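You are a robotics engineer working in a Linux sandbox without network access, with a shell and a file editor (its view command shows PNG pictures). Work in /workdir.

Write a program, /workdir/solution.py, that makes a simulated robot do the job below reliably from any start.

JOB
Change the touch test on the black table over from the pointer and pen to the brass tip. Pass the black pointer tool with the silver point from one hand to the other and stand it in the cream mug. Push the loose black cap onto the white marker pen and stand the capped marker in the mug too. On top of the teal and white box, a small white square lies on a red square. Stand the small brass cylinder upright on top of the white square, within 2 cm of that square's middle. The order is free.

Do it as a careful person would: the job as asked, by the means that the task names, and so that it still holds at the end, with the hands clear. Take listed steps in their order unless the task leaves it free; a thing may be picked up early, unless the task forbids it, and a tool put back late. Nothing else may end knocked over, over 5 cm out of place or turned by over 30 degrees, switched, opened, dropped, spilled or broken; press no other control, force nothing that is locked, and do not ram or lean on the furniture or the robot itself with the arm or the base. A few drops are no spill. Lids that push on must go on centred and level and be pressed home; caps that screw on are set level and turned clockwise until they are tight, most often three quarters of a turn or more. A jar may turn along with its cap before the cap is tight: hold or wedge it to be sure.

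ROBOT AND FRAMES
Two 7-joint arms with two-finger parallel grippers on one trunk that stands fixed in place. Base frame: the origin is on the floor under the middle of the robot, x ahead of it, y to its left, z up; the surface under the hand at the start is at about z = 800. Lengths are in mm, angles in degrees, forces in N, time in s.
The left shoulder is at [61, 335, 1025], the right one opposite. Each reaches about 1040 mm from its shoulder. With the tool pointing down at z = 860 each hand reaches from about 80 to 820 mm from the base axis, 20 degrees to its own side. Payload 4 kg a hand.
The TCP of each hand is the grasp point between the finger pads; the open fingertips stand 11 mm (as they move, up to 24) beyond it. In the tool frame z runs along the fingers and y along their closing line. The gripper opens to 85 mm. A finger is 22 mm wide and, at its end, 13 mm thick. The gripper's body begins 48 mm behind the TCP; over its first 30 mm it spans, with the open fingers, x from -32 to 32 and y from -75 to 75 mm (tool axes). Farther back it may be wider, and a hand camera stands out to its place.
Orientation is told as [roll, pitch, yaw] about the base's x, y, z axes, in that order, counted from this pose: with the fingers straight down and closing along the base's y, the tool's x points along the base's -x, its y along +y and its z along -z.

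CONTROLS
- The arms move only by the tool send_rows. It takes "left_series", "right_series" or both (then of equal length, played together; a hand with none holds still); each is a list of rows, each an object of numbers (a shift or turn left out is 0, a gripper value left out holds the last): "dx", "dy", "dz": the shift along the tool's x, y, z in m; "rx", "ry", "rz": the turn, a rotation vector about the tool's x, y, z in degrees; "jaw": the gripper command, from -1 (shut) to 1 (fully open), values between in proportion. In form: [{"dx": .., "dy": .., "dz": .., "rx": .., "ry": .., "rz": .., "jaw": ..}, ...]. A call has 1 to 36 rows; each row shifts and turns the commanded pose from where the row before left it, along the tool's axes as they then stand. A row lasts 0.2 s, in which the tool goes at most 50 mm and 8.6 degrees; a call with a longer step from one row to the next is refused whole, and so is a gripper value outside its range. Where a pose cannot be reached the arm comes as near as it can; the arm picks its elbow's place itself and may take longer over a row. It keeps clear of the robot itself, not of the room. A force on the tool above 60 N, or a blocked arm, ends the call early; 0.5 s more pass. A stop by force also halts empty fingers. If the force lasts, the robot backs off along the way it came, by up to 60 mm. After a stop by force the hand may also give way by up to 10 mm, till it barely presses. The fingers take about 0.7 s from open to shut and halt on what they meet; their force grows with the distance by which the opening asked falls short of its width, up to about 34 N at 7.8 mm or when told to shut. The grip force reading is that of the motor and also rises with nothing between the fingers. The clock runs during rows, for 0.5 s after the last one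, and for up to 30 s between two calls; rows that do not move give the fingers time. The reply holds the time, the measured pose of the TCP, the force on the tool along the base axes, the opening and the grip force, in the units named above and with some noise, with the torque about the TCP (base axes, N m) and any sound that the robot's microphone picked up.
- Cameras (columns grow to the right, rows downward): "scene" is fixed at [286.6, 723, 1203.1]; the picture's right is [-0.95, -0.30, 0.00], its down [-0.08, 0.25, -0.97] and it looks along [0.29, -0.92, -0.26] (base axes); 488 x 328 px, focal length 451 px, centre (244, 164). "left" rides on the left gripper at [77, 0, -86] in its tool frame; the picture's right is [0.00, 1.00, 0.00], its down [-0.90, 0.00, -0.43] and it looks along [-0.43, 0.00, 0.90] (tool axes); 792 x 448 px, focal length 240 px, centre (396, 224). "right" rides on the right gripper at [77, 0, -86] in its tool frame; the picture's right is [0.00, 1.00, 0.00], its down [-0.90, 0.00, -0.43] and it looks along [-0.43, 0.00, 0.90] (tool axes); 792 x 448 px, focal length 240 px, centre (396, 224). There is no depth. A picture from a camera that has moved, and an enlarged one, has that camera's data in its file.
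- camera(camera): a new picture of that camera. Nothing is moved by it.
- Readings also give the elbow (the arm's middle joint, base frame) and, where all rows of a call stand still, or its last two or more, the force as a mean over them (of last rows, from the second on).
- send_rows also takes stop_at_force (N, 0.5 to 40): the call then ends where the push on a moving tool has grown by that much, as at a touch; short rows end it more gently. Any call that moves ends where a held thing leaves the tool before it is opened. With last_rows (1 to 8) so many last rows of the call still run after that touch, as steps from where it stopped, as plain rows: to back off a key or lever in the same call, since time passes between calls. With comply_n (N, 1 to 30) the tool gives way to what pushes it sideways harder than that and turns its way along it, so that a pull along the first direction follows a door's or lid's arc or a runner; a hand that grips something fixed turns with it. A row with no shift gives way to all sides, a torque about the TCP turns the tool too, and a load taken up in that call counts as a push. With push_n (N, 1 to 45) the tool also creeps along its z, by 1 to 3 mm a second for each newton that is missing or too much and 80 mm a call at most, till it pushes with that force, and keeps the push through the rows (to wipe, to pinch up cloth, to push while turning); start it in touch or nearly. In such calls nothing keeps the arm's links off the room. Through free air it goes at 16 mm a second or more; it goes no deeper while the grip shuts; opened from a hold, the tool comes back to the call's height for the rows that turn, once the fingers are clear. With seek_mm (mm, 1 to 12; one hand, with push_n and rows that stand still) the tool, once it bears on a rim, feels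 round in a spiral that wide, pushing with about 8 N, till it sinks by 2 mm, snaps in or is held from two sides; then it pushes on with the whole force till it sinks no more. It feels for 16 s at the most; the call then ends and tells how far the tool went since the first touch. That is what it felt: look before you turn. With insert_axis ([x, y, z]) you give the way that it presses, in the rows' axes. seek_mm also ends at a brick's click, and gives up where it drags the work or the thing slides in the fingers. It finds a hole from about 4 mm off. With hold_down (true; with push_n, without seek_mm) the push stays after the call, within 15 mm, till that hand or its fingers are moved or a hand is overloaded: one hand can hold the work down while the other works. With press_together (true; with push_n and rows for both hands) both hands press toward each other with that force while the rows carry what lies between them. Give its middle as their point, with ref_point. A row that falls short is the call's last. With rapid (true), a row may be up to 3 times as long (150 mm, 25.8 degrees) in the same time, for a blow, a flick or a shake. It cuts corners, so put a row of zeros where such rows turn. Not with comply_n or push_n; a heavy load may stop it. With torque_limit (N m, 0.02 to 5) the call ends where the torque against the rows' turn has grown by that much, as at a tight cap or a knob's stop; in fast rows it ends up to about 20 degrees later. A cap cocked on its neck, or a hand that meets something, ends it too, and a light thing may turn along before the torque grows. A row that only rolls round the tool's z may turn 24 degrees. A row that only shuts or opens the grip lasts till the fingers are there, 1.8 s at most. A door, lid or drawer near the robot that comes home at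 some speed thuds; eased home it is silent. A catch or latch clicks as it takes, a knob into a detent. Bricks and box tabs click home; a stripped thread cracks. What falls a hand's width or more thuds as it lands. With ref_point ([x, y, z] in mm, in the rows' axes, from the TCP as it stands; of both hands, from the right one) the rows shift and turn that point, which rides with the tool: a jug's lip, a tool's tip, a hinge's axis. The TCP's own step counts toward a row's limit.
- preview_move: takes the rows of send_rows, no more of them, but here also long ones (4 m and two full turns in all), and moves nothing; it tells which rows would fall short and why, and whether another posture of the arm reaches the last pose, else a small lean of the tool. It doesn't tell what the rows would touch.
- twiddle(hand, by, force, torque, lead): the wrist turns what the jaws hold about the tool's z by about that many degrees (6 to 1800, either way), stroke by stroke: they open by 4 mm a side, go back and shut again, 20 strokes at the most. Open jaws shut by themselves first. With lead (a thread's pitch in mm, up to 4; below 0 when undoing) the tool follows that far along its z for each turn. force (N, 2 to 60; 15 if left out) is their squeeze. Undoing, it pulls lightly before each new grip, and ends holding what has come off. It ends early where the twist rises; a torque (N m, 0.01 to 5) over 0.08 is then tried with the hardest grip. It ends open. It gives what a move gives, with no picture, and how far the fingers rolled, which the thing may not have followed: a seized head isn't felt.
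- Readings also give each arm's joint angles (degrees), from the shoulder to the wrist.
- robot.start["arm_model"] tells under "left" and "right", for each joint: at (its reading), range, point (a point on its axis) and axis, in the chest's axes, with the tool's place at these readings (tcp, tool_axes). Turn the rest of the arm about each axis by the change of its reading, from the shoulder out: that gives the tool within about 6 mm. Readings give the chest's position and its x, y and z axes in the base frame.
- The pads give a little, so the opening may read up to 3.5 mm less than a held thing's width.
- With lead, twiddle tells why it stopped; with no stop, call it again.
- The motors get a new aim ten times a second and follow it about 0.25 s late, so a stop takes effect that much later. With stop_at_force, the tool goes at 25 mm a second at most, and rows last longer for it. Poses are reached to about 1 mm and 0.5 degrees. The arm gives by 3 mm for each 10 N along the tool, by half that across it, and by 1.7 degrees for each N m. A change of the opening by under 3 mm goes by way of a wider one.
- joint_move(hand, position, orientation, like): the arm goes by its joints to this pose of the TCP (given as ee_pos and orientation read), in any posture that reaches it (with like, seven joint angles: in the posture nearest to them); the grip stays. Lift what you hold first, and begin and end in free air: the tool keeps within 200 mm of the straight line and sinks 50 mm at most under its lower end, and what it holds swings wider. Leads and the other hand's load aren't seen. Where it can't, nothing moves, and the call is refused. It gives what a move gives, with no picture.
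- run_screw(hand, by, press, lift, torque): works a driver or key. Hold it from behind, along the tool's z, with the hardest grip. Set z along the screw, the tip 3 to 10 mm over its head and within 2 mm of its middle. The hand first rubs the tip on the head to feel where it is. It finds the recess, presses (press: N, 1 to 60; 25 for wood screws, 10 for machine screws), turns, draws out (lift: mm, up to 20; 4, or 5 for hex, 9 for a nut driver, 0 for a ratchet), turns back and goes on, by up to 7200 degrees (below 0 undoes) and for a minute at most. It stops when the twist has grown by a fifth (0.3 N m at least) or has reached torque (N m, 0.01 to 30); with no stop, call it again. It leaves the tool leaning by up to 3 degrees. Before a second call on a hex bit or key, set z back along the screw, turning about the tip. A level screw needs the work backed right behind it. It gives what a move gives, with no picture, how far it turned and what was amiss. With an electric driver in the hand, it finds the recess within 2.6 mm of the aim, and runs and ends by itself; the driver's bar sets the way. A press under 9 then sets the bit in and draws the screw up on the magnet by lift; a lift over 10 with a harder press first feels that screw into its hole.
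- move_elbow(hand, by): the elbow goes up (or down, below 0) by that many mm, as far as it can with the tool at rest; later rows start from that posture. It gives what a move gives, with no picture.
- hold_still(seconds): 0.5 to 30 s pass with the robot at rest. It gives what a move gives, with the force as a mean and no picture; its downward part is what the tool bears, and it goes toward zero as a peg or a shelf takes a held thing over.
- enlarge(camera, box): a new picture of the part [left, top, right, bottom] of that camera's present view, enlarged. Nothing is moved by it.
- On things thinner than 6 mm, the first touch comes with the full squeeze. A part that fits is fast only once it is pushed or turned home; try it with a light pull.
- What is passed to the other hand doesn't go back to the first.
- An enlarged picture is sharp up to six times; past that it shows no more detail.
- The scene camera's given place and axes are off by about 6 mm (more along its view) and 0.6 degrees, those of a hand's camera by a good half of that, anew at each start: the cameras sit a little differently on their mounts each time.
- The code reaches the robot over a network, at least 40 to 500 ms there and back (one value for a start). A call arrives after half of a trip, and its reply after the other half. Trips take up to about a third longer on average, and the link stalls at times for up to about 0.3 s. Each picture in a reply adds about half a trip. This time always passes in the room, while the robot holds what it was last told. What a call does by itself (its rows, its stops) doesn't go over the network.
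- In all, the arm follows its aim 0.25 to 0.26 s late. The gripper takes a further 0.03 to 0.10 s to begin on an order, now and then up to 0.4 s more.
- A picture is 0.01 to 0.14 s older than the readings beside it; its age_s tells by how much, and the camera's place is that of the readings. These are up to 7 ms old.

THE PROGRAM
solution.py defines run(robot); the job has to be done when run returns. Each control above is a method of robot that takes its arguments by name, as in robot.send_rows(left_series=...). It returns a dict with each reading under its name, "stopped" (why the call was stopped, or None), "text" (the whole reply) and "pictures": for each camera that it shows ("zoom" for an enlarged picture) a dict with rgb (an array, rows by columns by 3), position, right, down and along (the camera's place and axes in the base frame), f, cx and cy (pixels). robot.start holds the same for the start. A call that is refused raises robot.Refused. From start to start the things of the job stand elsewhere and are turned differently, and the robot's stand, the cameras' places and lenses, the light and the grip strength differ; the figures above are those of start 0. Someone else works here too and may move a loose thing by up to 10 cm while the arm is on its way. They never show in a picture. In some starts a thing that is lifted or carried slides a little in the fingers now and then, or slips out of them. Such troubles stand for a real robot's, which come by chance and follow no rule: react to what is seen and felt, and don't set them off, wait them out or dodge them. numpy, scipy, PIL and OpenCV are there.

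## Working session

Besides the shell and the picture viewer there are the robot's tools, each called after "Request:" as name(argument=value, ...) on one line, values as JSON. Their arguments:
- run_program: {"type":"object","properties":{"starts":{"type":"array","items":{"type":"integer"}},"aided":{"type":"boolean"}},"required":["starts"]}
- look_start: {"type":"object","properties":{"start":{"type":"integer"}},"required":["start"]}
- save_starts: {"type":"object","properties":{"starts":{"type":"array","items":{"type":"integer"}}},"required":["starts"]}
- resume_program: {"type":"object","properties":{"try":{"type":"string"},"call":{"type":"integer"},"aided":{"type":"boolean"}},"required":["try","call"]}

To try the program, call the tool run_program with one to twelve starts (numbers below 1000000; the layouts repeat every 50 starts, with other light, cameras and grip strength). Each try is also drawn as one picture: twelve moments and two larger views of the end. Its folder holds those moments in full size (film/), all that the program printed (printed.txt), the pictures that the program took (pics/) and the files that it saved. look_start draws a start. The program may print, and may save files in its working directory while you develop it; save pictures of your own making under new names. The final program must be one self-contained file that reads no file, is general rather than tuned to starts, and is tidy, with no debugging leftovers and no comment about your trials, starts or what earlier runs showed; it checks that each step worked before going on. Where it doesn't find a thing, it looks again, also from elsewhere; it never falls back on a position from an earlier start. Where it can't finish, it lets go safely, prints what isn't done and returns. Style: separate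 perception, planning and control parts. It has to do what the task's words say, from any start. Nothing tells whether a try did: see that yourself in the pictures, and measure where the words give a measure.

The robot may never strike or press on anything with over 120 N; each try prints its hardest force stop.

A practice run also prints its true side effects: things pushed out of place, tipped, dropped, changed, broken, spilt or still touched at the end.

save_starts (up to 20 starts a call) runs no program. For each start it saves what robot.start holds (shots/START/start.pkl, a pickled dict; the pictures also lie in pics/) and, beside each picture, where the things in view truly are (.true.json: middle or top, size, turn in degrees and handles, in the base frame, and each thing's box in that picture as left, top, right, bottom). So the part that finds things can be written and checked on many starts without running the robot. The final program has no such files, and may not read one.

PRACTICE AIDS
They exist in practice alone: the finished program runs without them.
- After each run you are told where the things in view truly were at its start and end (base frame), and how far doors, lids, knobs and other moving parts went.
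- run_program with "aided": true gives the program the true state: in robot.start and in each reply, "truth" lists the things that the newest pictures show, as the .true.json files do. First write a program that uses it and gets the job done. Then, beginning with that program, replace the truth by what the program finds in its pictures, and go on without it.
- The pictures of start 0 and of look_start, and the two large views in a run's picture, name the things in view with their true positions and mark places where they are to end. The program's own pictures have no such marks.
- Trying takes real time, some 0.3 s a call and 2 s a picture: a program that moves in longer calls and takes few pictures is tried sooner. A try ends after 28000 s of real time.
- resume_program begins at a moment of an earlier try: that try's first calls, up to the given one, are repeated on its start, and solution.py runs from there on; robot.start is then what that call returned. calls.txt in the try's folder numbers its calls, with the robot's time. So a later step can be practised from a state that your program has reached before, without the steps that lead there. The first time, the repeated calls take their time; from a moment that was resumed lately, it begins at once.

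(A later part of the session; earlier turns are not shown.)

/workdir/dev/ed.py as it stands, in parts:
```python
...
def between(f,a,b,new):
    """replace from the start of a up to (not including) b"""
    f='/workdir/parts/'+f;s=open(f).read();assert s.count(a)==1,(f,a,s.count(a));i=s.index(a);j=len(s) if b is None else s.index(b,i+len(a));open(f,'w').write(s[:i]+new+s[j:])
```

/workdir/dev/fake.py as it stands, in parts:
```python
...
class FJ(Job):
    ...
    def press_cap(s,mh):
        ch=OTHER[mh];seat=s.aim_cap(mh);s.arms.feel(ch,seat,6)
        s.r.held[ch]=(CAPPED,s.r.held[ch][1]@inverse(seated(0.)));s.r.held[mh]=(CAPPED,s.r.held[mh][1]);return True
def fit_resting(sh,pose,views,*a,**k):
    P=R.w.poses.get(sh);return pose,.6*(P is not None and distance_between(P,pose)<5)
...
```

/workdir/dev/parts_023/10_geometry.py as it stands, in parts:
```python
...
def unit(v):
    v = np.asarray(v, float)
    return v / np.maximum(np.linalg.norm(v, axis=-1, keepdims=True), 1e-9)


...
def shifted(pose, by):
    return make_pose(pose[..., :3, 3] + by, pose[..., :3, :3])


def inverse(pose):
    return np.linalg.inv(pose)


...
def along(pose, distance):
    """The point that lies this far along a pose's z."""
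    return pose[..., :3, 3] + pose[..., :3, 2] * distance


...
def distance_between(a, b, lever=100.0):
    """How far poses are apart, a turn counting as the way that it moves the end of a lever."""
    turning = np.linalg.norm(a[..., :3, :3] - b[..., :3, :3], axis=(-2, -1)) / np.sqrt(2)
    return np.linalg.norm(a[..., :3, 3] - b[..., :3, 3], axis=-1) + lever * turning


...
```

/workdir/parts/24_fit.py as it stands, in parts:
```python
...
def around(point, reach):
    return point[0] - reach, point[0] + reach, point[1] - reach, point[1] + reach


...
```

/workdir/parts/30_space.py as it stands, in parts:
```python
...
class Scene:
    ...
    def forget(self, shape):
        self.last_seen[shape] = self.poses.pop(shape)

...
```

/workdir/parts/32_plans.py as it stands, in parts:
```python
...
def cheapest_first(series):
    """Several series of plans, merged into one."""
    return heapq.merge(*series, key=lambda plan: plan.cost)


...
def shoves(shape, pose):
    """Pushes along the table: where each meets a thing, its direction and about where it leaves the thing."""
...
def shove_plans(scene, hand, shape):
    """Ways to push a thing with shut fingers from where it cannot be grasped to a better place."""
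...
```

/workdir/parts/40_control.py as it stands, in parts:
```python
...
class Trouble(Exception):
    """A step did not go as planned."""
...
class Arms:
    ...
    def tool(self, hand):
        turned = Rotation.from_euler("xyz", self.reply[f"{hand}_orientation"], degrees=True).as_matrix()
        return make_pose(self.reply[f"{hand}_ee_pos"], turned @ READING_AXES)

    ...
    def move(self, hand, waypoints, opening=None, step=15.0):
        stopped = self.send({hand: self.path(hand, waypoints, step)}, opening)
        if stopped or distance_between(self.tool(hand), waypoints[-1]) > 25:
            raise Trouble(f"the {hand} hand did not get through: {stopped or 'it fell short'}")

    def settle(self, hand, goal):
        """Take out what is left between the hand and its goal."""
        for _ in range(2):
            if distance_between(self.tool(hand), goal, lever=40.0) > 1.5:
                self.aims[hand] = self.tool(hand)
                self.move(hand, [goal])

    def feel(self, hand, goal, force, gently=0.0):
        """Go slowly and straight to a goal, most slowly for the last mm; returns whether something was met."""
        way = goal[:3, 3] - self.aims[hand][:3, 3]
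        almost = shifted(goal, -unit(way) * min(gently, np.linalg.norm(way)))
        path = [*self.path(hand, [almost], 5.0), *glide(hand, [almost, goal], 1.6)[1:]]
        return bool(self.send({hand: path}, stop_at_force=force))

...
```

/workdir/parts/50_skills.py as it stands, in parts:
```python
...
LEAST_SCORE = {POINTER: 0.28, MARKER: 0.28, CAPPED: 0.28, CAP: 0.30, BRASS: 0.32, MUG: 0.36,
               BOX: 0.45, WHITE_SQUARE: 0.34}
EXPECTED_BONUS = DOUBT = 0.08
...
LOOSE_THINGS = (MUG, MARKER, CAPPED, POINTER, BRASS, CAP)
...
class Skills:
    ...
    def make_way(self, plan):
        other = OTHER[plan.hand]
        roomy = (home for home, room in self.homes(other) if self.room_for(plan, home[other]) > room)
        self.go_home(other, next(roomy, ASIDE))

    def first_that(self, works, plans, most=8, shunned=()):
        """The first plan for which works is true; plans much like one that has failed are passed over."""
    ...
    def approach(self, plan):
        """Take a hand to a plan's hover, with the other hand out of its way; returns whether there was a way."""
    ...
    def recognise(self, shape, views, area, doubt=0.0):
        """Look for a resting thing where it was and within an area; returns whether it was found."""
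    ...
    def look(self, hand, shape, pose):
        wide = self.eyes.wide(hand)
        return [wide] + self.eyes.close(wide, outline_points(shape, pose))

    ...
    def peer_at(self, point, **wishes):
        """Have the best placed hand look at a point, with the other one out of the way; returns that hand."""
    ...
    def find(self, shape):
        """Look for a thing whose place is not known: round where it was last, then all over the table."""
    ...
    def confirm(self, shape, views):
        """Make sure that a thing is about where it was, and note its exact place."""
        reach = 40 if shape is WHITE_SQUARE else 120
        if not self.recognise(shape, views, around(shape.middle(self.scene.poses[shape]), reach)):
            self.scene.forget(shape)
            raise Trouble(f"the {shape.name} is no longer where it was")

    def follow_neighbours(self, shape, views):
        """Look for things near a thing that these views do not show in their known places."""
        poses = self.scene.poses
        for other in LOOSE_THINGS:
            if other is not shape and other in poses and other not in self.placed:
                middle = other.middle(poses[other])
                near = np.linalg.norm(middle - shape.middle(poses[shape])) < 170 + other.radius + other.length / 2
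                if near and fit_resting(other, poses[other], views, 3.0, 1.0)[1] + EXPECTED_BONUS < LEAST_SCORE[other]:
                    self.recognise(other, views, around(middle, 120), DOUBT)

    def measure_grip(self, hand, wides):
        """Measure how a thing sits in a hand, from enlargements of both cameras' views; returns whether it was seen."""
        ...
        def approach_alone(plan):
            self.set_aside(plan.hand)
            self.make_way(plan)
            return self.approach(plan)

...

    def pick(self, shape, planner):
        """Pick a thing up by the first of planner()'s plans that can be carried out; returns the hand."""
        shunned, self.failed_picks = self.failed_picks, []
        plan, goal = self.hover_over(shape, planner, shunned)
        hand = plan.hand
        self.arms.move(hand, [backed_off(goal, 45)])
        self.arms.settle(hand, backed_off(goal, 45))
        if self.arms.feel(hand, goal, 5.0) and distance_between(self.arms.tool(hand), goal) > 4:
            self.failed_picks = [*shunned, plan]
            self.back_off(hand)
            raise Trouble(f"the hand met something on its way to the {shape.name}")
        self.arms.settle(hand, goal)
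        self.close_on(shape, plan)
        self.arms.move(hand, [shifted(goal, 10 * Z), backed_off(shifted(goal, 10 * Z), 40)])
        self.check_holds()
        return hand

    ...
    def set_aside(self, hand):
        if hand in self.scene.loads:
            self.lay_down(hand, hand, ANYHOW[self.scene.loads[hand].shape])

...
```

```bash
cd /workdir; cat parts/30_space.py; cat dev/fake.py
```

```text
# ======================================================================================
# Planning
# ======================================================================================

# --- what an arm can reach -------------------------------------------------------------

SHOULDER = {hand: np.array([61.0, 335.0 * SIDE[hand], 1025.0]) for hand in HANDS}
UPPER_ARM, FOREARM, WRIST_TO_TCP = 420.8, 314.5, 309.5


def elbow_and_wrist(hand, tools):
    """Where elbow and wrist are at these tool poses, with the elbow up."""
    wrist = along(tools, -WRIST_TO_TCP)
    span = np.linalg.norm(wrist - SHOULDER[hand], axis=-1, keepdims=True)
    out = (wrist - SHOULDER[hand]) / span
    ahead = np.clip((UPPER_ARM ** 2 - FOREARM ** 2 + span ** 2) / (2 * span), 0, UPPER_ARM)
    return SHOULDER[hand] + ahead * out + np.sqrt(UPPER_ARM ** 2 - ahead ** 2) * unit(Z - out * out[..., 2:]), wrist


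def twist_of(hand, tools):
    """The twist of tool poses, counted through the range that the wrist can turn."""
    upright = np.swapaxes(rotation(swing(tools[..., :3, 2])), -1, -2) @ tools[..., :3, :3]
    middle = -20.0 * SIDE[hand]
    return wrap(bearing(upright[..., :3, 0]) - middle) + middle


def strain(hand, tools, slack=1.0):
    """A cost that grows toward the arm's limits and is infinite beyond them."""
    elbow, wrist = elbow_and_wrist(hand, tools)
    reach, forearm, pointing = wrist - SHOULDER[hand], unit(wrist - elbow), tools[..., :3, 2]
    span = np.linalg.norm(reach, axis=-1)
    elbow_axis = unit(np.cross(-Z, reach))
    hinge = np.cross(pointing, forearm)
    backward = np.maximum(-np.sum(hinge * elbow_axis, -1), 0.0)
    roll = angle_between(hinge + (backward[..., None] + 0.3) * elbow_axis, tools[..., :3, 1])
    ahead = np.sum((elbow - SHOULDER[hand]) * unit(reach * (1, 1, 0)), -1)
    shares = np.stack([(span - 600) / 122, (420 - span) / 140, (angle_between(forearm, pointing) - 80) / 33,
                       (roll - 50) / 95, (np.abs(twist_of(hand, tools) + 20 * SIDE[hand]) - 70) / 85,
                       (120 - ahead) / 170, (np.abs(bearing(reach)) - 50) / 50, backward / 0.9,
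                       (angle_between(-Z, pointing) - 55) / 50])
    return np.where(shares.max(0) < slack, np.sum(np.maximum(shares, 0) ** 2, 0), np.inf)


# --- obstacles -------------------------------------------------------------------------

class Solid:
    """An obstacle about a pose: a box with these half sizes or, given a bore, a tube along z."""

    def __init__(self, pose, half, bore=None, margin=0.0):
        self.pose, self.half, self.bore, self.margin = pose, np.array(half, float), bore, margin

    def distance(self, points):
        x, y, z = np.moveaxis(np.abs((points - self.pose[:3, 3]) @ self.pose[:3, :3]), -1, 0)
        if self.bore is None:
            gaps = [x - self.half[0], y - self.half[1], z - self.half[2]]
        else:
            radius = np.hypot(x, y)
            gaps = [np.maximum(radius - self.half[0], self.bore - radius), z - self.half[2]]
        outside = np.sqrt(sum(np.maximum(gap, 0) ** 2 for gap in gaps))
        return outside + np.minimum(functools.reduce(np.maximum, gaps), 0) - self.margin


def block(pose, low, high, margin=0.0):
    low, high = np.array(low, float), np.array(high, float)
    return Solid(pose @ make_pose((low + high) / 2), (high - low) / 2, margin=margin)


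def rod(start, end, radius, bore=-np.inf, margin=0.0):
    start, end = np.array(start, float), np.array(end, float)
    pose = make_pose((start + end) / 2, rotation(swing(end - start)))
    return Solid(pose, (radius, radius, np.linalg.norm(end - start) / 2), bore, margin)


def thing_solids(shape, pose, margin=3.0):
    return [rod(along(pose, z0), along(pose, z1), radius, margin=margin) for z0, z1, radius in shape.solids]


def mug_solids(mug, handle):
    outward = make_pose(mug[:3, 3]) @ turn(Z, handle)
    return [rod(mug[:3, 3], along(mug, MUG.length), MUG.radius, MUG_BORE, 3.0),
            block(outward, (38, -7, -80), (78, 7, -12), 4.0)]


def rig_solids(box):
    """The box and the rig that is built round it, measured from the middle of the box's top."""
    rods = [((32, -8, 347), (32, -8, 800), 45),                  # hanging camera
            ((-15, 65, 440), (-15, 65, 600), 80),                # lamp head
            ((5, 211, -80), (5, 211, 45), 45),                   # lamp foot and arms
            ((5, 211, 35), (-92, 353, 315), 25), ((-92, 353, 315), (-35, 159, 484), 25),
            ((55, -2, 505), (233, -94, 130), 20),                # the camera's lead
            ((233, -94, 130), (251, -57, 29), 12), ((251, -57, 29), (169, 79, -76), 12),
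            ((377, 23, -80), (377, 23, 20), 135),                # cable coils
            ((367, -487, -80), (367, -487, 31), 130)]
    blocks = [((-111, -165, -80), (111, 165, 0)),                # the box itself
              ((137, -97, -80), (500, 200, -68)),                # the lead's loop on the table
              ((184, -540, -80), (300, -430, -10)),              # the coil's plug
              ((-350, -1200, -80), (400, -780, 120)),            # control panel and tray
              ((-700, 520, -880), (700, 1000, 900))]             # the racks beyond the table's end
    return ([rod(*apply(box, (start, end)), radius, margin=5.0) for start, end, radius in rods]
            + [block(box, low, high, 4.0) for low, high in blocks])


@dataclass
class Load:
    """A thing in a hand; grip is its pose in the tool frame."""
    shape: Shape
    grip: np.ndarray

    def is_firm(self):
        """Whether enough of its length lies between the pads for it to bear a push without swivelling."""
        x, _, z = apply(self.grip, np.outer(np.arange(0.5, self.shape.length), Z)).T
        return np.sum((np.abs(x) < 11) & (z < fingertip(2 * self.shape.radius))) >= 12


FITTINGS = np.array([((30, -22, -128), (110, 22, -72)),      # the camera
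                     ((0, -52, -200), (88, 52, -146)),       # the housing behind it
                     ((-55, -16, -121), (-30, 16, -80))],    # the block on the gripper's back
                    float)


def hand_solids(tool, opening, load=None):
    solids = [block(tool, low, high, 2.0) for low, high in np.vstack([hand_boxes(opening), FITTINGS])]
    solids.append(rod(along(tool, -150), along(tool, -WRIST_TO_TCP - 50), 55))
    return solids + (thing_solids(load.shape, tool @ load.grip) if load else [])


def arm_solids(hand, tool, opening, load=None, elbow=None):
    guess, wrist = elbow_and_wrist(hand, tool)
    elbow = guess if elbow is None else elbow
    return hand_solids(tool, opening, load) + [rod(wrist, elbow, 55), rod(elbow, SHOULDER[hand], 55)]


@functools.lru_cache(None)
def bare_hand_spheres(opening):
    spheres = [(0, 0, z, 52) for z in np.arange(-150, -320, -40)]
    for low, high in np.vstack([hand_boxes(opening), FITTINGS]):
        radius = np.min(high - low) / 2
        counts = np.ceil((high - low - 2 * radius) / (1.4 * radius)).astype(int) + 1
        centres = zip(*grid(*map(np.linspace, low + radius, high - radius, counts)))
        spare = 0.0 if high[2] > 0 else 3.0
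        spheres += [(*c, radius + spare) for c in centres] + [(*c, spare) for c in box_corners(low, high)]
    return np.array(spheres, float)


def load_spheres(load):
    return np.array([(*along(load.grip, z), radius) for z0, z1, radius in load.shape.solids
                     for z in np.linspace(z0 + 0.7 * radius, z1 - 0.7 * radius, int((z1 - z0) / radius) + 1)])


def hand_spheres(opening, load=None):
    """The hand and what it holds as spheres (x, y, z, radius) in the tool frame."""
    spheres = bare_hand_spheres(round(opening))
    return spheres if load is None else np.vstack([spheres, load_spheres(load)])


def table_gap(tools, spheres):
    return np.min(tools[..., 2, :3] @ spheres[:, :3].T - spheres[:, 3], -1) + tools[..., 2, 3] - TABLE_Z


def clearance(tools, spheres, solids, hand=None, far=40.0):
    """The least gap between the spheres at each tool pose and the solids; with a hand, its arm counts too."""
    if tools.ndim > 3:
        return np.stack([clearance(part, spheres, solids, hand, far) for part in tools])
    centres, radii = apply(tools, spheres[:, :3]), spheres[:, 3]
    if hand:
        elbow, wrist = elbow_and_wrist(hand, tools)
        forearm = np.stack([wrist + share * (elbow - wrist) for share in (0.25, 0.5, 0.75, 1.0)], -2)
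        centres, radii = np.concatenate([centres, forearm], -2), np.append(radii, [55, 60, 60, 60])
    gaps = np.full(centres.shape[:-1], far)
    for solid in solids:
        near = solid.distance(tools[..., :3, 3]) < (650 if hand else 450)
        if near.any():
            gaps[near] = np.minimum(gaps[near], solid.distance(centres[near]) - radii)
    return gaps.min(-1)


def crowding(gap, comfort=20.0):
    """A cost that grows as a gap closes and is infinite once it has."""
    return np.where(gap > 0, 1.5 * np.maximum(1 - gap / comfort, 0) ** 2, np.inf)


TABLE_EXTENT = (-490, 330, -960, 150)    # from the middle of the box


class Scene:
    """What is known of where the things rest and what the hands hold."""

    def __init__(self):
        self.poses = {}        # resting things
        self.loads = {}        # by hand
        self.last_seen = {}    # the last pose of each thing that has gone astray
        self.handle = 0.0

    def holder(self, shape):
        return next((hand for hand, load in self.loads.items() if load.shape is shape), None)

    def forget(self, shape):
        self.last_seen[shape] = self.poses.pop(shape)

    def on_table(self, area):
        """The part of an area (x0, x1, y0, y1) that lies on the table, or a strip of the edge next to it."""
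        x0, x1, y0, y1 = np.repeat(self.poses[BOX][:2, 3], 2) + TABLE_EXTENT
        return np.clip(area, (x0, x0 + 40, y0, y0 + 40), (x1 - 40, x1, y1 - 40, y1))

    def solids_of(self, shape):
        pose = self.poses[shape]
        if shape is BOX:
            return rig_solids(pose)
        if shape is MUG:
            return mug_solids(pose, self.handle)
        if shape is WHITE_SQUARE:
            return [block(pose, (-20, -20, -17), (20, 20, 0), 3.0)]
        return thing_solids(shape, pose)

    def solids(self, without=None):
        return [solid for shape in self.poses if shape is not without for solid in self.solids_of(shape)]


"""Kinematic stand-in: fake.py <slip p> <move p> <seeds...>  (V=1 for a log)"""
import os
os.environ['OMP_NUM_THREADS']=os.environ['OPENBLAS_NUM_THREADS']='1'
from t_cover2 import *
import io,traceback
V=int(os.environ.get('V',0))
def log(*a):
    if V: print(*a,file=sys.stderr)
def full_layout(rng):
    while True:
        s=Scene();b=np.array([rng.choice([653,703]),rng.choice([217,217,267,267,317]),0.])
        s.poses[BOX]=make_pose(b+880*Z)@turn(Z,-1);s.poses[WHITE_SQUARE]=make_pose(b+(-13,-27,897))
        s.poses[MARKER]=make_pose(b+(-81,-353,800))@turn(Z,88)@MARKER.rests[0].pose
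        s.poses[CAP]=make_pose(b+(-204,-397,800))@CAP.rests[0].pose
        s.poses[MUG]=make_pose(b+rng.uniform((-110,-570,800),(110,-295,800)))@MUG.rests[0].pose;s.handle=rng.uniform(0,360)
        if min(gap_to(s,x,s.poses[x]) for x in(MARKER,CAP))<18 or free_mug(s,s.poses[MUG])<15: continue
        for sh,lo,hi in((POINTER,(-180,-495,800),(260,-185,800)),(BRASS,(-285,-400,800),(160,-75,800))):
            while True:
                o=rng.uniform(lo,hi);pose=make_pose(b+o)@turn(Z,rng.uniform(0,360))@sh.rests[0].pose
                if gap_to(s,sh,pose)>17 and not(o[0]>100 and o[1]>-190) and np.linalg.norm((pose[:3,3]-s.poses[MUG][:3,3])[:2])>50: break
            s.poses[sh]=pose
        return s
def free_mug(s,pose):
    c=along(pose,80);pts=np.array([c+40*heading(a) for a in range(0,360,20)]+[c+70*heading(s.handle)+z*Z for z in(0,30)]+[c])
    return min(so.distance(pts).min()+so.margin for o in s.poses if o is not MUG and o not in getattr(s,'inside',()) for so in s.solids_of(o))
class Fake:
    class Refused(Exception): pass
    def __init__(s,seed,ps,pm):
        s.rng=np.random.default_rng(seed);s.w=full_layout(s.rng);s.w.inside=set();s.ps,s.pm=ps,pm
        s.tool={'left':tool_pose((440,140,1130),0,0,-170),'right':tool_pose((440,-300,1110),0,0,170)}
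        s.op={h:85. for h in HANDS};s.shut={h:False for h in HANDS};s.held={};s.fresh,s.fresh_n=None,0;s.n=0;s.events=[];s.drops=s.moves=0;s.least=(99,'')
        s.start=s.reply();s.start['pictures']={h:s.pic(h) for h in HANDS}
    def pic(s,h):
        T=s.tool[h];R=T[:3,:3]
        return dict(rgb=np.zeros((448,792,3),np.uint8),f=240,cx=396,cy=224,position=apply(T,[CAMERA_PLACE])[0],right=R@Y,down=R@[-.903,0,-.43],along=R@[-.43,0,.903])
    def reply(s,stopped=None):
        r=dict(text='',stopped=stopped)
        for h in HANDS:
            T=s.tool[h];r[h+'_ee_pos']=T[:3,3].copy();r[h+'_orientation']=Rotation.from_matrix(T[:3,:3]@READING_AXES).as_euler('xyz',degrees=True)
            r[h+'_gripper_width']=s.op[h];r[h+'_ft_force']=np.zeros(3);r[h+'_elbow']=elbow_and_wrist(h,T)[0];r[h+'_joint angles']=[0]*7
        return r
    def camera(s,camera): return dict(pictures={camera:s.pic(camera)})
    def enlarge(s,camera,box): return dict(pictures={'zoom':s.pic(camera)})
    def hold_still(s,seconds): return s.reply()
    def preview_move(s,**k):
        (name,rows),=k.items();h=name[:-7];T=s.tool[h];P=[]
        for r in rows: T=T@s.step(r);P.append(T)
        return dict(text='' if np.isfinite(strain(h,np.array(P),1.1)).all() else 'fall short')
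    def step(s,r): return make_pose([1000*r.get(k,0) for k in('dx','dy','dz')],rotation([r.get(k,0) for k in('rx','ry','rz')]))
    def support(s,p):
        w=s.w
        if np.linalg.norm((p-w.poses[MUG][:3,3])[:2])<33: return 808.,'mug'
        if np.abs(p-w.poses[WHITE_SQUARE][:3,3])[:2].max()<12: return 897.,'square'
        if np.all(np.abs(p-w.poses[BOX][:3,3])[:2]<(108,162)): return 880.,'box'
        return 800.,'table'
    def low(s,sh,P):
        e=min((along(P,0),along(P,sh.length)),key=lambda p:p[2]);tip=sh is POINTER and P[2,2]<-.2
        return e-Z*(0 if tip else sh.rests[-1].level*np.sqrt(max(1-P[2,2]**2,0)))
    def settle(s,sh,P,dropped=False):
        s.fresh,s.fresh_n=sh,s.n;w,rng=s.w,s.rng;foot=s.low(sh,P);z,on=s.support(foot);height=foot[2]-z
        if on=='mug' and abs(P[2,2])>.8 and sh in(POINTER,CAPPED):
            m=along(w.poses[MUG],MUG_DEPTH);w.inside.add(sh)
            if sh is POINTER:
                a=rng.uniform(0,360);inmug(w,sh,m-33*heading(a+rng.choice([0,15,40,70])),m+23*heading(a)+95*Z,P[2,2]<0)
            else: inmug(w,sh,np.append(foot[:2],808),m+26*unit((foot-m)*(1,1,0))+87*Z,P[2,2]<0)
            return
        spread=(8+.3*max(height,0)) if dropped or on=='mug' else 0
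        for k in range(500):
            c=sh.middle(P)+np.append(rng.normal(0,spread+k*.3,2),0);z,on=s.support(c)
            stands=len(sh.rests)>1 and abs(P[2,2])>.93 and(not dropped or rng.random()<.4-height/200)
            if stands: Q=make_pose((*c[:2],z))@sh.rests[0].pose;Q=Q if P[2,2]<0 else Q@sh.reversal
            else: Q=make_pose((*c[:2],z))@turn(Z,bearing(P[:3,2])+dropped*rng.normal(0,15 if abs(P[2,2])<.6 else 90))@sh.rests[-1].pose
            rel=(c-w.poses[BOX][:3,3])[:2]
            if on!='mug' and (on=='square' or gap_to(w,sh,shifted(Q,(on=='box')*stands*sh.radius*Z))>-1) and -470<rel[0]<320 and -900<rel[1]<140 and not(on=='square' and not stands): break
        w.poses[sh]=Q
        if dropped: s.events.append(f'drop {sh.name[:6]} {c[:2].round()} {on} gap {gap_to(w,sh,Q):.0f}');log('   !!',s.events[-1])
    def jaw(s,h,v):
        want=(v+1)*42.5;o=OTHER[h]
        if want<1:
            s.op[h]=0.
            if o in s.held: sh,g=s.held[o];s.held[h]=(sh,inverse(s.tool[h])@s.tool[o]@g) if sh is POINTER and np.linalg.norm(s.tool[h][:3,3]-s.tool[o][:3,3])<120 else None
            if not s.held.get(h):
                s.held.pop(h,None);sh,plan=s.closing
                if distance_between(s.w.poses[sh],s.job.scene.poses[sh])<8 or sh is BRASS and np.linalg.norm(sh.middle(s.w.poses[sh])-sh.middle(s.job.scene.poses[sh]))<8: del s.w.poses[sh];s.held[h]=(sh,plan.grip)
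            if h in s.held: s.op[h]=2*s.held[h][0].radius-.5
        else:
            s.op[h]=want
            if h in s.held:
                sh,g=s.held.pop(h)
                if not(o in s.held and s.held[o][0] is sh): s.settle(sh,s.tool[h]@g)
    def send_rows(s,stop_at_force=None,**k):
        s.n+=1;stopped=None;s.fresh=s.fresh if s.n<s.fresh_n+3 else None
        if s.n>400: raise SystemError('endless')
        for name,rows in k.items():
            h=name[:-7];P=[]
            slip=s.rng.integers(len(rows)) if h in s.held and len(rows)>4 and not stop_at_force and s.drops<2 and s.rng.random()<s.ps and not(OTHER[h] in s.held and s.held[OTHER[h]][0] is s.held[h][0]) else -1
            for i,r in enumerate(rows):
                if 'jaw' in r: s.jaw(h,r['jaw'])
                s.tool[h]=s.tool[h]@s.step(r);P.append(s.tool[h])
                if i==slip:
                    sh,g=s.held.pop(h);s.op[h]=0.;s.drops+=1;s.settle(sh,s.tool[h]@g,True);stopped='the held thing left the tool';break
                if stop_at_force and h in s.held:
                    sh,g=s.held[h];foot=s.low(sh,s.tool[h]@g)
                    if foot[2]<s.support(foot)[0]+.5: stopped='force changed';break
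            if not np.isfinite(strain(h,np.array(P),1.15)).all() and s.n>3: s.events.append(f'reach {h} {s.n}')
            P=np.array(P);sp=hand_spheres(s.op[h])
            g=min(clearance(P,sp,[x for o in s.w.poses if o is not s.fresh for x in s.w.solids_of(o)],h).min(),table_gap(P,sp).min()+6)
            if g<s.least[0]: s.least=(g,f'{h}{s.n}')
            g=clearance(P,sp,arm_solids(OTHER[h],s.tool[OTHER[h]],s.op[OTHER[h]]),h).min()
            if g<s.least[0] and len(k)==1: s.least=(g,f'arm {h}{s.n}')
            log('     ',s.n,h,len(rows),s.tool[h][:3,3].round(),desc(h,s.tool[h]),round(s.op[h]),stopped or '')
        return s.reply(stopped)
    def meddle(s,sh):
        w=s.w
        if sh in w.poses and not s.moves and s.rng.random()<s.pm and not(sh is MUG and w.inside):
            for _ in range(50):
                Q=shifted(w.poses[sh],heading(s.rng.uniform(0,360))*s.rng.uniform(40,100))
                if (free_mug(w,Q) if sh is MUG else gap_to(w,sh,Q))>17 and sh.middle(Q)[0]<w.poses[BOX][0,3]+260 and Q[2,3]<897:
                    w.poses[sh]=Q;s.moves+=1;s.events.append(f'move {sh.name[:6]} {sh.middle(Q)[:2].round()}');log('   !!',s.events[-1]);return
calibrate=lambda views:{h:np.eye(4) for h in HANDS}
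slide_along=lambda *a:0.
class FJ(Job):
    def __init__(s,r): super().__init__(r);s.r=r;r.job=s
    def recognise(s,sh,views,area,doubt=0):
        w=s.r.w;P=w.poses.get(sh);ok=P is not None and sh not in w.inside
        if ok:
            m=sh.middle(P);ok=area[0]<m[0]<area[1] and area[2]<m[1]<area[3] and bool(views_of(sh,P,views))
        if ok:
            s.scene.poses[sh]=P;s.scene.last_seen.pop(sh,None);s.scene.handle=w.handle
        log('  rec',sh.name,ok,None if P is None else (sh.middle(P).round(),round(bearing(P[:3,2])),round(P[2,2])))
        return ok
    def measure_grip(s,h,wides): s.scene.loads[h].grip=s.r.held[h][1];return True
    def close_on(s,sh,plan): s.r.closing=(sh,plan);super().close_on(sh,plan)
    def look(s,h,sh,pose):
        if sh not in s.first_hand: s.r.meddle(sh if s.r.rng.random()<.5 else [MUG,BRASS,POINTER,CAP][s.r.rng.integers(4)])
        return super().look(h,sh,pose)
    def bring_over(s,h,t,pl):
        if t is MUG: s.r.meddle(t)
        return super().bring_over(h,t,pl)
    def hover_over(s,sh,pl,shunned=()):
        plan,T=super().hover_over(sh,pl,shunned)
        if plan.stroke is not None:
            tip=along(T,24);P=s.r.w.poses[sh]
            c=[o for o in shoves(sh,P) if o[1]@unit(plan.stroke)>.9];o=min(c,key=lambda o:np.linalg.norm(np.cross(o[0]-tip,o[1])[2]))
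            s.r.w.poses[sh]=o[2];s.r.fresh,s.r.fresh_n=sh,s.r.n+3;s.r.events.append(f'shove {plan.cost:.1f} {sh.middle(o[2])[:2].round()}')
        return plan,T
    def press_cap(s,mh):
        ch=OTHER[mh];seat=s.aim_cap(mh);s.arms.feel(ch,seat,6)
        s.r.held[ch]=(CAPPED,s.r.held[ch][1]@inverse(seated(0.)));s.r.held[mh]=(CAPPED,s.r.held[mh][1]);return True
def fit_resting(sh,pose,views,*a,**k):
    P=R.w.poses.get(sh);return pose,.6*(P is not None and distance_between(P,pose)<5)
def fit_in_mug(sh,mug,views,fd): return (R.w.poses[sh],.3) if sh in R.w.inside else (mug,0.)
def shows_mouth(cap,view): return cap[:3,2]@R.w.poses[CAP][:3,2]>0
import lib
for n in 'calibrate slide_along fit_resting fit_in_mug shows_mouth'.split(): setattr(lib,n,globals()[n])
for n in 'shove pick lay_down bring_over take_over_pointer check_square put_cap_on watch go_home check_mug stow_pointer stow_marker set_brass'.split():
    def mk(f,n):
        def g(s,*a,**k):
            log(n,*[x.name if isinstance(x,Shape) else x for x in a if isinstance(x,(Shape,str))])
            try: return f(s,*a,**k)
            except Trouble as e:
                if not hasattr(e,'n'): e.n=1;log('TROUBLE',n,e);e.args=(f'{n}: {e}',)
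                raise
        return g
    setattr(FJ,n,mk(getattr(FJ,n),n))
if __name__=='__main__':
  ps,pm=map(float,sys.argv[1:3])
  for seed in map(int,sys.argv[3:]):
    R=Fake(seed,ps,pm);j=FJ(R);buf=io.StringIO();t0=time.time()
    with contextlib.redirect_stdout(buf):
        try: j.do()
        except Exception: print('CRASH',traceback.format_exc()[-400:])
    L=buf.getvalue().splitlines();ok=L[-1]=='Done.'
    tr=list(dict.fromkeys(l[9:] if l.startswith('Trouble') else l for l in L[:-1] if 'slipped' not in l and 'left the tool' not in l))
    print(seed,'ok' if ok else 'FAIL '+L[-1],R.n,f'{time.time()-t0:.0f}s gap {R.least[0]:.0f} {R.least[1]}',R.events[:5] or '',tr[:4] or '',flush=True)
```

```bash
cd /workdir; cat parts/20_view.py | sed -n 1,110p; grep -n "def views_of" -A14 parts/*.py; cd dev; V=1 timeout 500 python fake.py .12 .2 63 2>&1 | head -50
```

```text
# ======================================================================================
# Perception
# ======================================================================================

class View:
    """One picture with its camera, and where the hands were when it was taken."""

    def __init__(self, picture, hand, hands):
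        self.rgb = np.ascontiguousarray(picture["rgb"], np.uint8)
        self.f, self.cx, self.cy = picture["f"], picture["cx"], picture["cy"]
        axes = np.column_stack([picture["right"], picture["down"], picture["along"]])
        self.given = make_pose(picture["position"], Rotation.from_matrix(axes).as_matrix())
        self.hand, self.hands = hand, hands
        self._edges = {}
        self.correct(np.eye(4))

    def correct(self, mount_error):
        self.pose = self.given @ mount_error
        self.eye = self.pose[:3, 3]
        self._depth = None

    def project(self, points):
        """Pixel indices of points; those behind the camera land far outside the picture."""
        p = (points - self.eye) @ self.pose[:3, :3]
        depth = np.maximum(p[..., 2:], 1e-2)
        return (self.f * p[..., :2] / depth + (self.cx - 0.5, self.cy - 0.5)).astype(np.float32)

    def on_level(self, pixels, z):
        """Where the rays through these pixels meet the height z."""
        flat = (np.asarray(pixels, float) + 0.5 - (self.cx, self.cy)) / self.f
        rays = np.concatenate([flat, np.ones_like(flat[..., :1])], -1) @ self.pose[:3, :3].T
        return self.eye + rays * (z - self.eye[2]) / rays[..., 2:]

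    def pixel_size(self, point):
        return max(self.depth_of(point), 1.0) / self.f

    def edges(self, level, sharp):
        """The edge field at a scale that is halved this many times; thin lines survive in it."""
        if (level, sharp) not in self._edges:
            if level > 1:
                field = 1.4 * cv2.pyrDown(self.edges(level - 1, sharp))
            else:
                field = edge_field(cv2.pyrDown(self.rgb) if level else self.rgb, sharp)
            self._edges[level, sharp] = field
        return self._edges[level, sharp]

    def depth_of(self, points):
        return (points - self.eye) @ self.pose[:3, 2]

    def shows(self, points):
        """Whether points lie in the picture, neither hidden by a hand nor seen close against one."""
        if self._depth is None:
            self._depth = np.full(self.rgb.shape[:2], 1e4, np.float32)
            parts = [apply(tool, box_corners(low - 0.8, high + 0.8))
                     for tool, opening in self.hands.values() for low, high in hand_boxes(opening)]
            for corners in sorted(parts, key=lambda part: -self.depth_of(part).mean()):
                depths = self.depth_of(corners)
                if np.sum(depths > 5) >= 3:
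                    pixels = self.project(corners[depths > 5]).round().astype(np.int32)
                    cv2.fillConvexPoly(self._depth, cv2.convexHull(pixels), float(depths.mean()))
            self._depth[[0, 1, -2, -1]] = self._depth[:, [0, 1, -2, -1]] = 0
        return sample(self._depth, self.project(points), cv2.INTER_NEAREST) > np.abs(self.depth_of(points)) + 25


def sample(image, pixels, method=cv2.INTER_LINEAR):
    """Interpolated image values at pixel indices of any shape; zero outside."""
    flat = pixels.reshape(-1, 2)
    rows = np.concatenate([flat, np.zeros((-len(flat) % 256, 2), np.float32)]).reshape(-1, 256, 2)
    values = cv2.remap(image, rows, None, method)
    return values.reshape((-1,) + image.shape[2:])[:len(flat)].reshape(pixels.shape[:-1] + image.shape[2:])


def level_grid(area, z, step):
    """Points of a level map over area = (x0, x1, y0, y1); rows go along x, columns along y."""
    x, y = np.meshgrid(np.arange(area[0], area[1], step), np.arange(area[2], area[3], step), indexing="ij")
    return np.stack([x, y, np.full(x.shape, z)], -1)


def blur(image, sigma):
    return cv2.GaussianBlur(image, (0, 0), sigma)


# --- calibration of the hand cameras on the table's mottling ---------------------------

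def table_pattern(view, points):
    """The table's mottling as a level map, and where that map is valid."""
    pixels = view.project(points)
    grey = np.log(sample(view.rgb, pixels).astype(np.float32).mean(-1) + 10)
    valid = view.shows(points) & (grey < np.log(170))
    valid &= (view.eye[2] - points[..., 2]) > 0.55 * np.linalg.norm(points - view.eye, axis=-1)
    valid = cv2.erode(valid.astype(np.uint8), np.ones((5, 5), np.uint8))
    return np.clip(blur(grey, 1.0) - blur(grey, 4.0), -0.08, 0.08), valid


def window(image, i, j, half):
    return image[i - half:i + half + 1, j - half:j + half + 1]


def match_patches(first, second, reach, half=15):
    """Map indices of patches in the first pattern and of the same patches in the second."""
    (a, a_valid), (b, b_valid) = first, second
    both = cv2.erode(a_valid & b_valid, np.ones((2 * half + 1, 2 * half + 1), np.uint8))
    b_norms = np.sqrt(np.abs(cv2.boxFilter(b * b, -1, (2 * half + 1, 2 * half + 1), normalize=False)))
    edge = half + reach
    matches = []
    for i in range(edge, a.shape[0] - edge, half + 5):
        for j in range(edge, a.shape[1] - edge, half + 5):
            if not both[i, j]:
                continue
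            patch = window(a, i, j, half)
parts/24_fit.py:112:def views_of(shape, pose, views, most=6):
parts/24_fit.py-113-    """The views that show a thing best."""
parts/24_fit.py-114-    points = apply(pose, shape.points)
parts/24_fit.py-115-    shares = [view.shows(points).mean() for view in views]
parts/24_fit.py-116-    showing = [view for view, share in zip(views, shares) if share > max(0.4, 0.65 * max(shares))]
parts/24_fit.py-117-    return sorted(showing, key=lambda view: view.pixel_size(points[0]))[:most]
parts/24_fit.py-118-
parts/24_fit.py-119-
parts/24_fit.py-120-def fit_resting(shape, pose, views, reach=6.0, finest=0.5):
parts/24_fit.py-121-    """Refine the pose of a thing that rests on a level support."""
parts/24_fit.py-122-    views = views_of(shape, pose, views)
parts/24_fit.py-123-    if not views:
parts/24_fit.py-124-        return pose, 0.0
parts/24_fit.py-125-    motions = [shift_along(X), shift_along(Y)]
parts/24_fit.py-126-    if shape.length == 0 or abs(pose[2, 2]) < 0.9:
      1 left 12 [ 400.  170. 1040.] [l tilt 0 az 0 tw -90 s 0.1] 85 
      1 right 12 [ 400. -200. 1040.] [r tilt 0 az 0 tw 90 s 0.1] 85 
      2 left 15 [ 420.  110. 1020.] [l tilt 20 az -20 tw 0 s 0.2] 85 
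      2 right 15 [ 420. -220. 1020.] [r tilt 20 az 10 tw 0 s 0.6] 85 
      3 left 6 [ 600.   40. 1020.] [l tilt 35 az -25 tw -10 s 0.0] 85 
      3 right 6 [ 620. -230. 1020.] [r tilt 35 az 10 tw 0 s 0.0] 85 
  rec box True (array([653., 267., 880.]), 0, 1)
  rec white square True (array([640., 240., 897.]), 0, 1)
  rec mug True (array([ 761., -249.,  848.]), 0, -1)
  rec marker True (array([572., -86., 808.]), 88, 0)
  rec pointer True (array([908., -75., 811.]), 65, 0)
  rec brass cylinder True (array([535., -24., 820.]), 0, -1)
  rec cap True (array([ 449., -130.,  821.]), 0, -1)
stow_pointer
pick pointer
TROUBLE pick no way was found to get there
shove pointer
go_home left
      4 left 8 [465. 300. 950.] [l tilt 15 az -30 tw -30 s 0.1] 85 
      5 right 9 [873. -23. 893.] [r tilt 65 az -0 tw 0 s 0.2] 2 
  rec pointer False (array([908., -75., 811.]), 65, 0)
TROUBLE shove the pointer is no longer where it was
stow_pointer
pick pointer
go_home left
watch right
      6 right 6 [824. -75. 929.] [r tilt 30 az -0 tw 0 s 0.5] 85 
  rec pointer True (array([908., -75., 811.]), 65, 0)
TROUBLE pick no way was found to get there
shove pointer
go_home left
      7 right 6 [873. -23. 893.] [r tilt 65 az -0 tw 0 s 0.2] 2 
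  rec pointer False (array([908., -75., 811.]), 65, 0)
TROUBLE shove the pointer is no longer where it was
stow_pointer
pick pointer
go_home left
watch right
      8 right 6 [824. -75. 929.] [r tilt 30 az -0 tw 0 s 0.5] 85 
  rec pointer True (array([908., -75., 811.]), 65, 0)
TROUBLE pick no way was found to get there
shove pointer
go_home left
      9 right 6 [873. -23. 893.] [r tilt 65 az -0 tw 0 s 0.2] 2 
  rec pointer False (array([908., -75., 811.]), 65, 0)
TROUBLE shove the pointer is no longer where it was
go_home left
      10 left 7 [ 380.  465. 1045.] [l tilt 5 az 10 tw 0 s 0.4] 85 
go_home right
      11 right 17 [ 380. -465. 1045.] [r tilt 5 az -10 tw 0 s 0.4] 2 
```

```bash
cd /workdir/dev; cat > e1.py <<'EOF'
from ed import *
f='50_skills.py'
between(f,'    def hover_over(','    def pick(','''    def approach_alone(self, plan):
        self.set_aside(plan.hand)
        self.make_way(plan)
        return self.approach(plan)

    def hover_over(self, shape, planner, shunned):
        """Take an empty hand to a plan's hover and look; returns the plan and its tool pose as the look corrects it."""
        for _ in range(4):
            self.find(shape)
            plan, expected = self.first_that(self.approach_alone, planner(), shunned=shunned), dict(self.scene.poses)
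            self.inspect(plan.hand, shape)
            if all(distance_between(self.scene.poses[thing], pose) < 12 for thing, pose in expected.items()):
                return plan, self.scene.poses[shape] @ inverse(expected[shape]) @ plan.tool
        raise Trouble(f"things round the {shape.name} do not stay in one place")

    def shove(self, shape, hands):
        """Push a thing that cannot be grasped where it is a little way along the table."""
        self.find(shape)
        self.inspect(self.peer_at(shape.middle(self.scene.poses[shape]), slant=30), shape)
        plan = self.first_that(self.approach_alone, cheapest_first(shove_plans(self.scene, hand, shape) for hand in hands))
        hand = plan.hand
        self.arms.settle(hand, plan.hover)
        if not self.arms.feel(hand, plan.tool, 4.0):
            self.first_hand.setdefault(shape, hand)
            self.arms.feel(hand, shifted(plan.tool, plan.stroke), 6.0)
        eased = shifted(self.arms.tool(hand), -0.1 * plan.stroke)
        self.scene.forget(shape)
        self.arms.move(hand, [eased, shifted(eased, 70 * Z)])

''')
between(f,'    def follow_neighbours(','    def measure_grip(','''    def inspect(self, hand, shape):
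        """Confirm a thing from where a hand is, and look for its neighbours if they are not in their known places."""
        poses = self.scene.poses
        views = self.look(hand, shape, poses[shape])
        self.confirm(shape, views)
        for other in LOOSE_THINGS:
            if other is not shape and other in poses and other not in self.placed:
                middle = other.middle(poses[other])
                near = np.linalg.norm(middle - shape.middle(poses[shape])) < 170 + other.radius + other.length / 2
                if near and fit_resting(other, poses[other], views, 3.0, 1.0)[1] + EXPECTED_BONUS < LEAST_SCORE[other]:
                    self.recognise(other, views, around(middle, 120), DOUBT)

''')
EOF
cat ed.py; python e1.py; grep -n "def pick" -B3 -A3 ../parts/50_skills.py; grep -n "follow_neighbours\|hover_over" *.py ../parts/*.py; cat build.sh; cat lib.py | head -30
```

```text
def sub(f,a,b):
    f='/workdir/parts/'+f;s=open(f).read();assert s.count(a)==1,(f,a[:60],s.count(a));open(f,'w').write(s.replace(a,b))
def between(f,a,b,new):
    """replace from the start of a up to (not including) b"""
    f='/workdir/parts/'+f;s=open(f).read();assert s.count(a)==1,(f,a,s.count(a));i=s.index(a);j=len(s) if b is None else s.index(b,i+len(a));open(f,'w').write(s[:i]+new+s[j:])
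318-        self.scene.forget(shape)
319-        self.arms.move(hand, [eased, shifted(eased, 70 * Z)])
320-
321:    def pick(self, shape, planner):
322-        """Pick a thing up by the first of planner()'s plans that can be carried out; returns the hand."""
323-        shunned, self.failed_picks = self.failed_picks, []
324-        plan, goal = self.hover_over(shape, planner, shunned)
e1.py:3:between(f,'    def hover_over(','    def pick(','''    def approach_alone(self, plan):
e1.py:8:    def hover_over(self, shape, planner, shunned):
e1.py:33:between(f,'    def follow_neighbours(','    def measure_grip(','''    def inspect(self, hand, shape):
fake.py:140:    def hover_over(s,sh,pl,shunned=()):
fake.py:141:        plan,T=super().hover_over(sh,pl,shunned)
../parts/50_skills.py:297:    def hover_over(self, shape, planner, shunned):
../parts/50_skills.py:324:        plan, goal = self.hover_over(shape, planner, shunned)
#!/bin/bash
cd /workdir
if [ "$1" = final ]; then cat parts/*.py > solution.py; else cat parts/*.py dev/debug.py $1 > solution.py; fi
python3 -m pyflakes solution.py 2>/dev/null | head; python3 -c "import ast;ast.parse(open('solution.py').read())"; wc -l solution.py
import glob,pickle,time,sys
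src=''.join(open(f).read() for f in sorted(glob.glob('/workdir/parts/*.py')))
exec(compile(src,'parts','exec'),globals())
np.set_printoptions(precision=2,suppress=True,linewidth=200)
def load_survey(d):
    S,T=pickle.load(open(d+'/shots.pkl','rb'))
    V=[]
    for tag,h,c,(p,R) in S:
        other=[s for s in S if s[0]==tag and s[1]!=h][0]
        v=View(c,h,{h:(make_pose(p,R),85.),OTHER[h]:(make_pose(*other[3]),85.)});v.tag=tag;V.append(v)
    return V,T
NAMES={'pointer':'black pointer tool','marker':'white marker pen','cap':'black marker cap','brass cylinder':'brass test cylinder','mug':'mug','box':'teal and white box','red square':'red test square','white square':'white square'}
def true_xy(shape,T):
    t=T[NAMES[shape.name]];c=np.array(t['centre'],float)
    if shape is MUG:c=c-17.8*heading(t['yaw'])
    return c[:2],t['yaw']+(90 if shape is MARKER else 0)
def draw(view,shape,pose,im=None,col=(0,255,0),k=1):
    if im is None: im=cv2.resize(view.rgb[:,:,::-1],None,fx=k,fy=k)
    p,t,w=shape.outline(apply(inverse(pose[None]),[view.eye])[:,0])
    for q in view.project(apply(pose,p[0][w[0]>0])):
        if abs(q).max()<1e4: cv2.circle(im,tuple(np.round((q+.5)*k-.5).astype(int).tolist()),1,col,-1)
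    return im
SH={s.name:s for s in (POINTER,MARKER,CAPPED,CAP,BRASS,MUG,BOX,WHITE_SQUARE)}
def mkview(d):
    P=d['pose'];v=View(dict(rgb=cv2.imdecode(d['png'],1),f=d['f'],cx=d['cx'],cy=d['cy'],position=P[:3,3],right=P[:3,0],down=P[:3,1],along=P[:3,2]),d['hand'],d['hands']);return v
def dumps(run,kind=None):
    out=[]
    with open(f'/workdir/runs/{run}/dump.pkl','rb') as f:
        while True:
            try:d=pickle.load(f)
```

```bash
cd /workdir/dev; python - <<'EOF'
s=open('fake.py').read()
a=s.index("    def hover_over(s,");b=s.index("    def press_cap(s,")
s=s[:a]+'''    def approach_alone(s,plan):
        ok=super().approach_alone(plan)
        if ok and plan.stroke is not None:
            sh=s.shoved;tip=along(plan.tool,24);P=s.r.w.poses[sh]
            c=[o for o in shoves(sh,P) if o[1]@unit(plan.stroke)>.9];o=min(c,key=lambda o:np.linalg.norm(np.cross(o[0]-tip,o[1])[2]))
            s.r.w.poses[sh]=o[2];s.r.fresh,s.r.fresh_n=sh,s.r.n+3;s.r.events.append(f'shove {plan.cost:.1f} {sh.middle(o[2])[:2].round()}')
        return ok
    def shove(s,sh,hands): s.shoved=sh;super().shove(sh,hands)
'''+s[b:]
open('fake.py','w').write(s)
EOF
(timeout 500 python fake.py .12 .2 63 76 > f1.txt 2>&1 &  V=1 timeout 500 python fake.py .12 .2 61 > f2.txt 2>&1; wait); cat f1.txt; grep -n "drop" f2.txt | head -3; sed -n 14,70p f2.txt
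```

```text
63 ok 116 45s gap 0 right69 ['shove 8.3 [922. -87.]', 'drop brass  [603. 144.] box gap -12'] ['the capped marker was not found']
76 ok 83 28s gap -2 right26 ['shove 8.5 [935.  81.]', 'move brass  [536.  72.]', 'drop brass  [527.  81.] table gap 83'] ['pick: the brass cylinder is no longer where it was']
40:   !! drop pointe [ 761. -153.] table gap 21
129:   !! drop brass  [659. -14.] table gap 27
311:61 FAIL Not done: the pointer is not passed over and standing in the mug 114 159s gap -4 left59 ['move mug [702. -95.]', 'drop pointe [ 761. -153.] table gap 21', 'drop brass  [659. -14.] table gap 27'] ['shove: no way was found to get there']
stow_pointer
pick pointer
go_home left
      4 left 8 [465. 300. 950.] [l tilt 15 az -30 tw -30 s 0.1] 85 
      5 right 13 [766. -72. 897.] [r tilt 13 az 12 tw 51 s 0.8] 64 
  rec pointer True (array([775., -71., 811.]), -154, 0)
      6 right 3 [769. -71. 872.] [r tilt 13 az 12 tw 51 s 0.7] 64 
      7 right 11 [773. -70. 828.] [r tilt 13 az 12 tw 51 s 0.7] 64 
      8 right 2 [773. -70. 828.] [r tilt 13 az 12 tw 51 s 0.7] 24 
      9 right 5 [769. -71. 878.] [r tilt 13 az 12 tw 51 s 0.7] 24 
take_over_pointer right
      10 right 24 [420. -50. 910.] [r tilt 45 az 100 tw 45 s 0.1] 24 
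      11 left 13 [445.  47. 955.] [l tilt 52 az -86 tw 16 s 0.1] 46 
      12 left 2 [445.  47. 955.] [l tilt 52 az -86 tw 16 s 0.1] 46 
      13 left 15 [448.  -0. 917.] [l tilt 52 az -86 tw 16 s 0.0] 46 
      14 left 2 [448.  -0. 917.] [l tilt 52 az -86 tw 16 s 0.0] 24 
      15 right 2 [420. -50. 910.] [r tilt 45 az 100 tw 45 s 0.1] 42 
      16 right 6 [429. -99. 959.] [r tilt 45 az 100 tw 45 s 0.0] 42 
bring_over left mug
   !! move mug [702. -95.]
go_home right
      17 right 9 [ 465. -300.  950.] [r tilt 15 az 30 tw 30 s 0.1] 42 
      18 left 21 [ 696. -148. 1043.] [l tilt 53 az -32 tw -29 s 0.0] 24 
watch right
      19 right 20 [ 608. -317. 1070.] [r tilt 68 az 60 tw -60 s 0.1] 85 
  rec mug True (array([702., -95., 848.]), 0, -1)
   !! drop pointe [ 761. -153.] table gap 21
      20 left 6 [ 696. -148. 1050.] [l tilt 53 az -32 tw -29 s 0.0] 0 the held thing left the tool
TROUBLE bring_over the left hand did not get through: the held thing left the tool
      21 left 2 [ 696. -148. 1050.] [l tilt 53 az -32 tw -29 s 0.0] 10 
stow_pointer
go_home left
      22 left 13 [465. 300. 950.] [l tilt 15 az -30 tw -30 s 0.1] 10 
watch right
      23 right 17 [ 654. -221.  920.] [r tilt 30 az 60 tw 30 s 0.0] 85 
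  rec pointer True (array([ 761., -153.,  811.]), 17, 0)
pick pointer
TROUBLE pick no way was found to get there
shove pointer
go_home left
watch right
      24 right 5 [ 718. -226.  909.] [r tilt 30 az 60 tw 60 s 0.1] 85 
  rec pointer True (array([ 761., -153.,  811.]), 17, 0)
TROUBLE shove no way was found to get there
stow_pointer
pick pointer
TROUBLE pick no way was found to get there
shove pointer
go_home left
watch right
      25 right 2 [ 718. -226.  909.] [r tilt 30 az 60 tw 60 s 0.1] 85 
  rec pointer True (array([ 761., -153.,  811.]), 17, 0)
TROUBLE shove no way was found to get there
go_home left
      26 left 7 [ 380.  465. 1045.] [l tilt 5 az 10 tw 0 s 0.4] 10 
go_home right
      27 right 13 [ 380. -465. 1045.] [r tilt 5 az -10 tw -0 s 0.4] 85 
```

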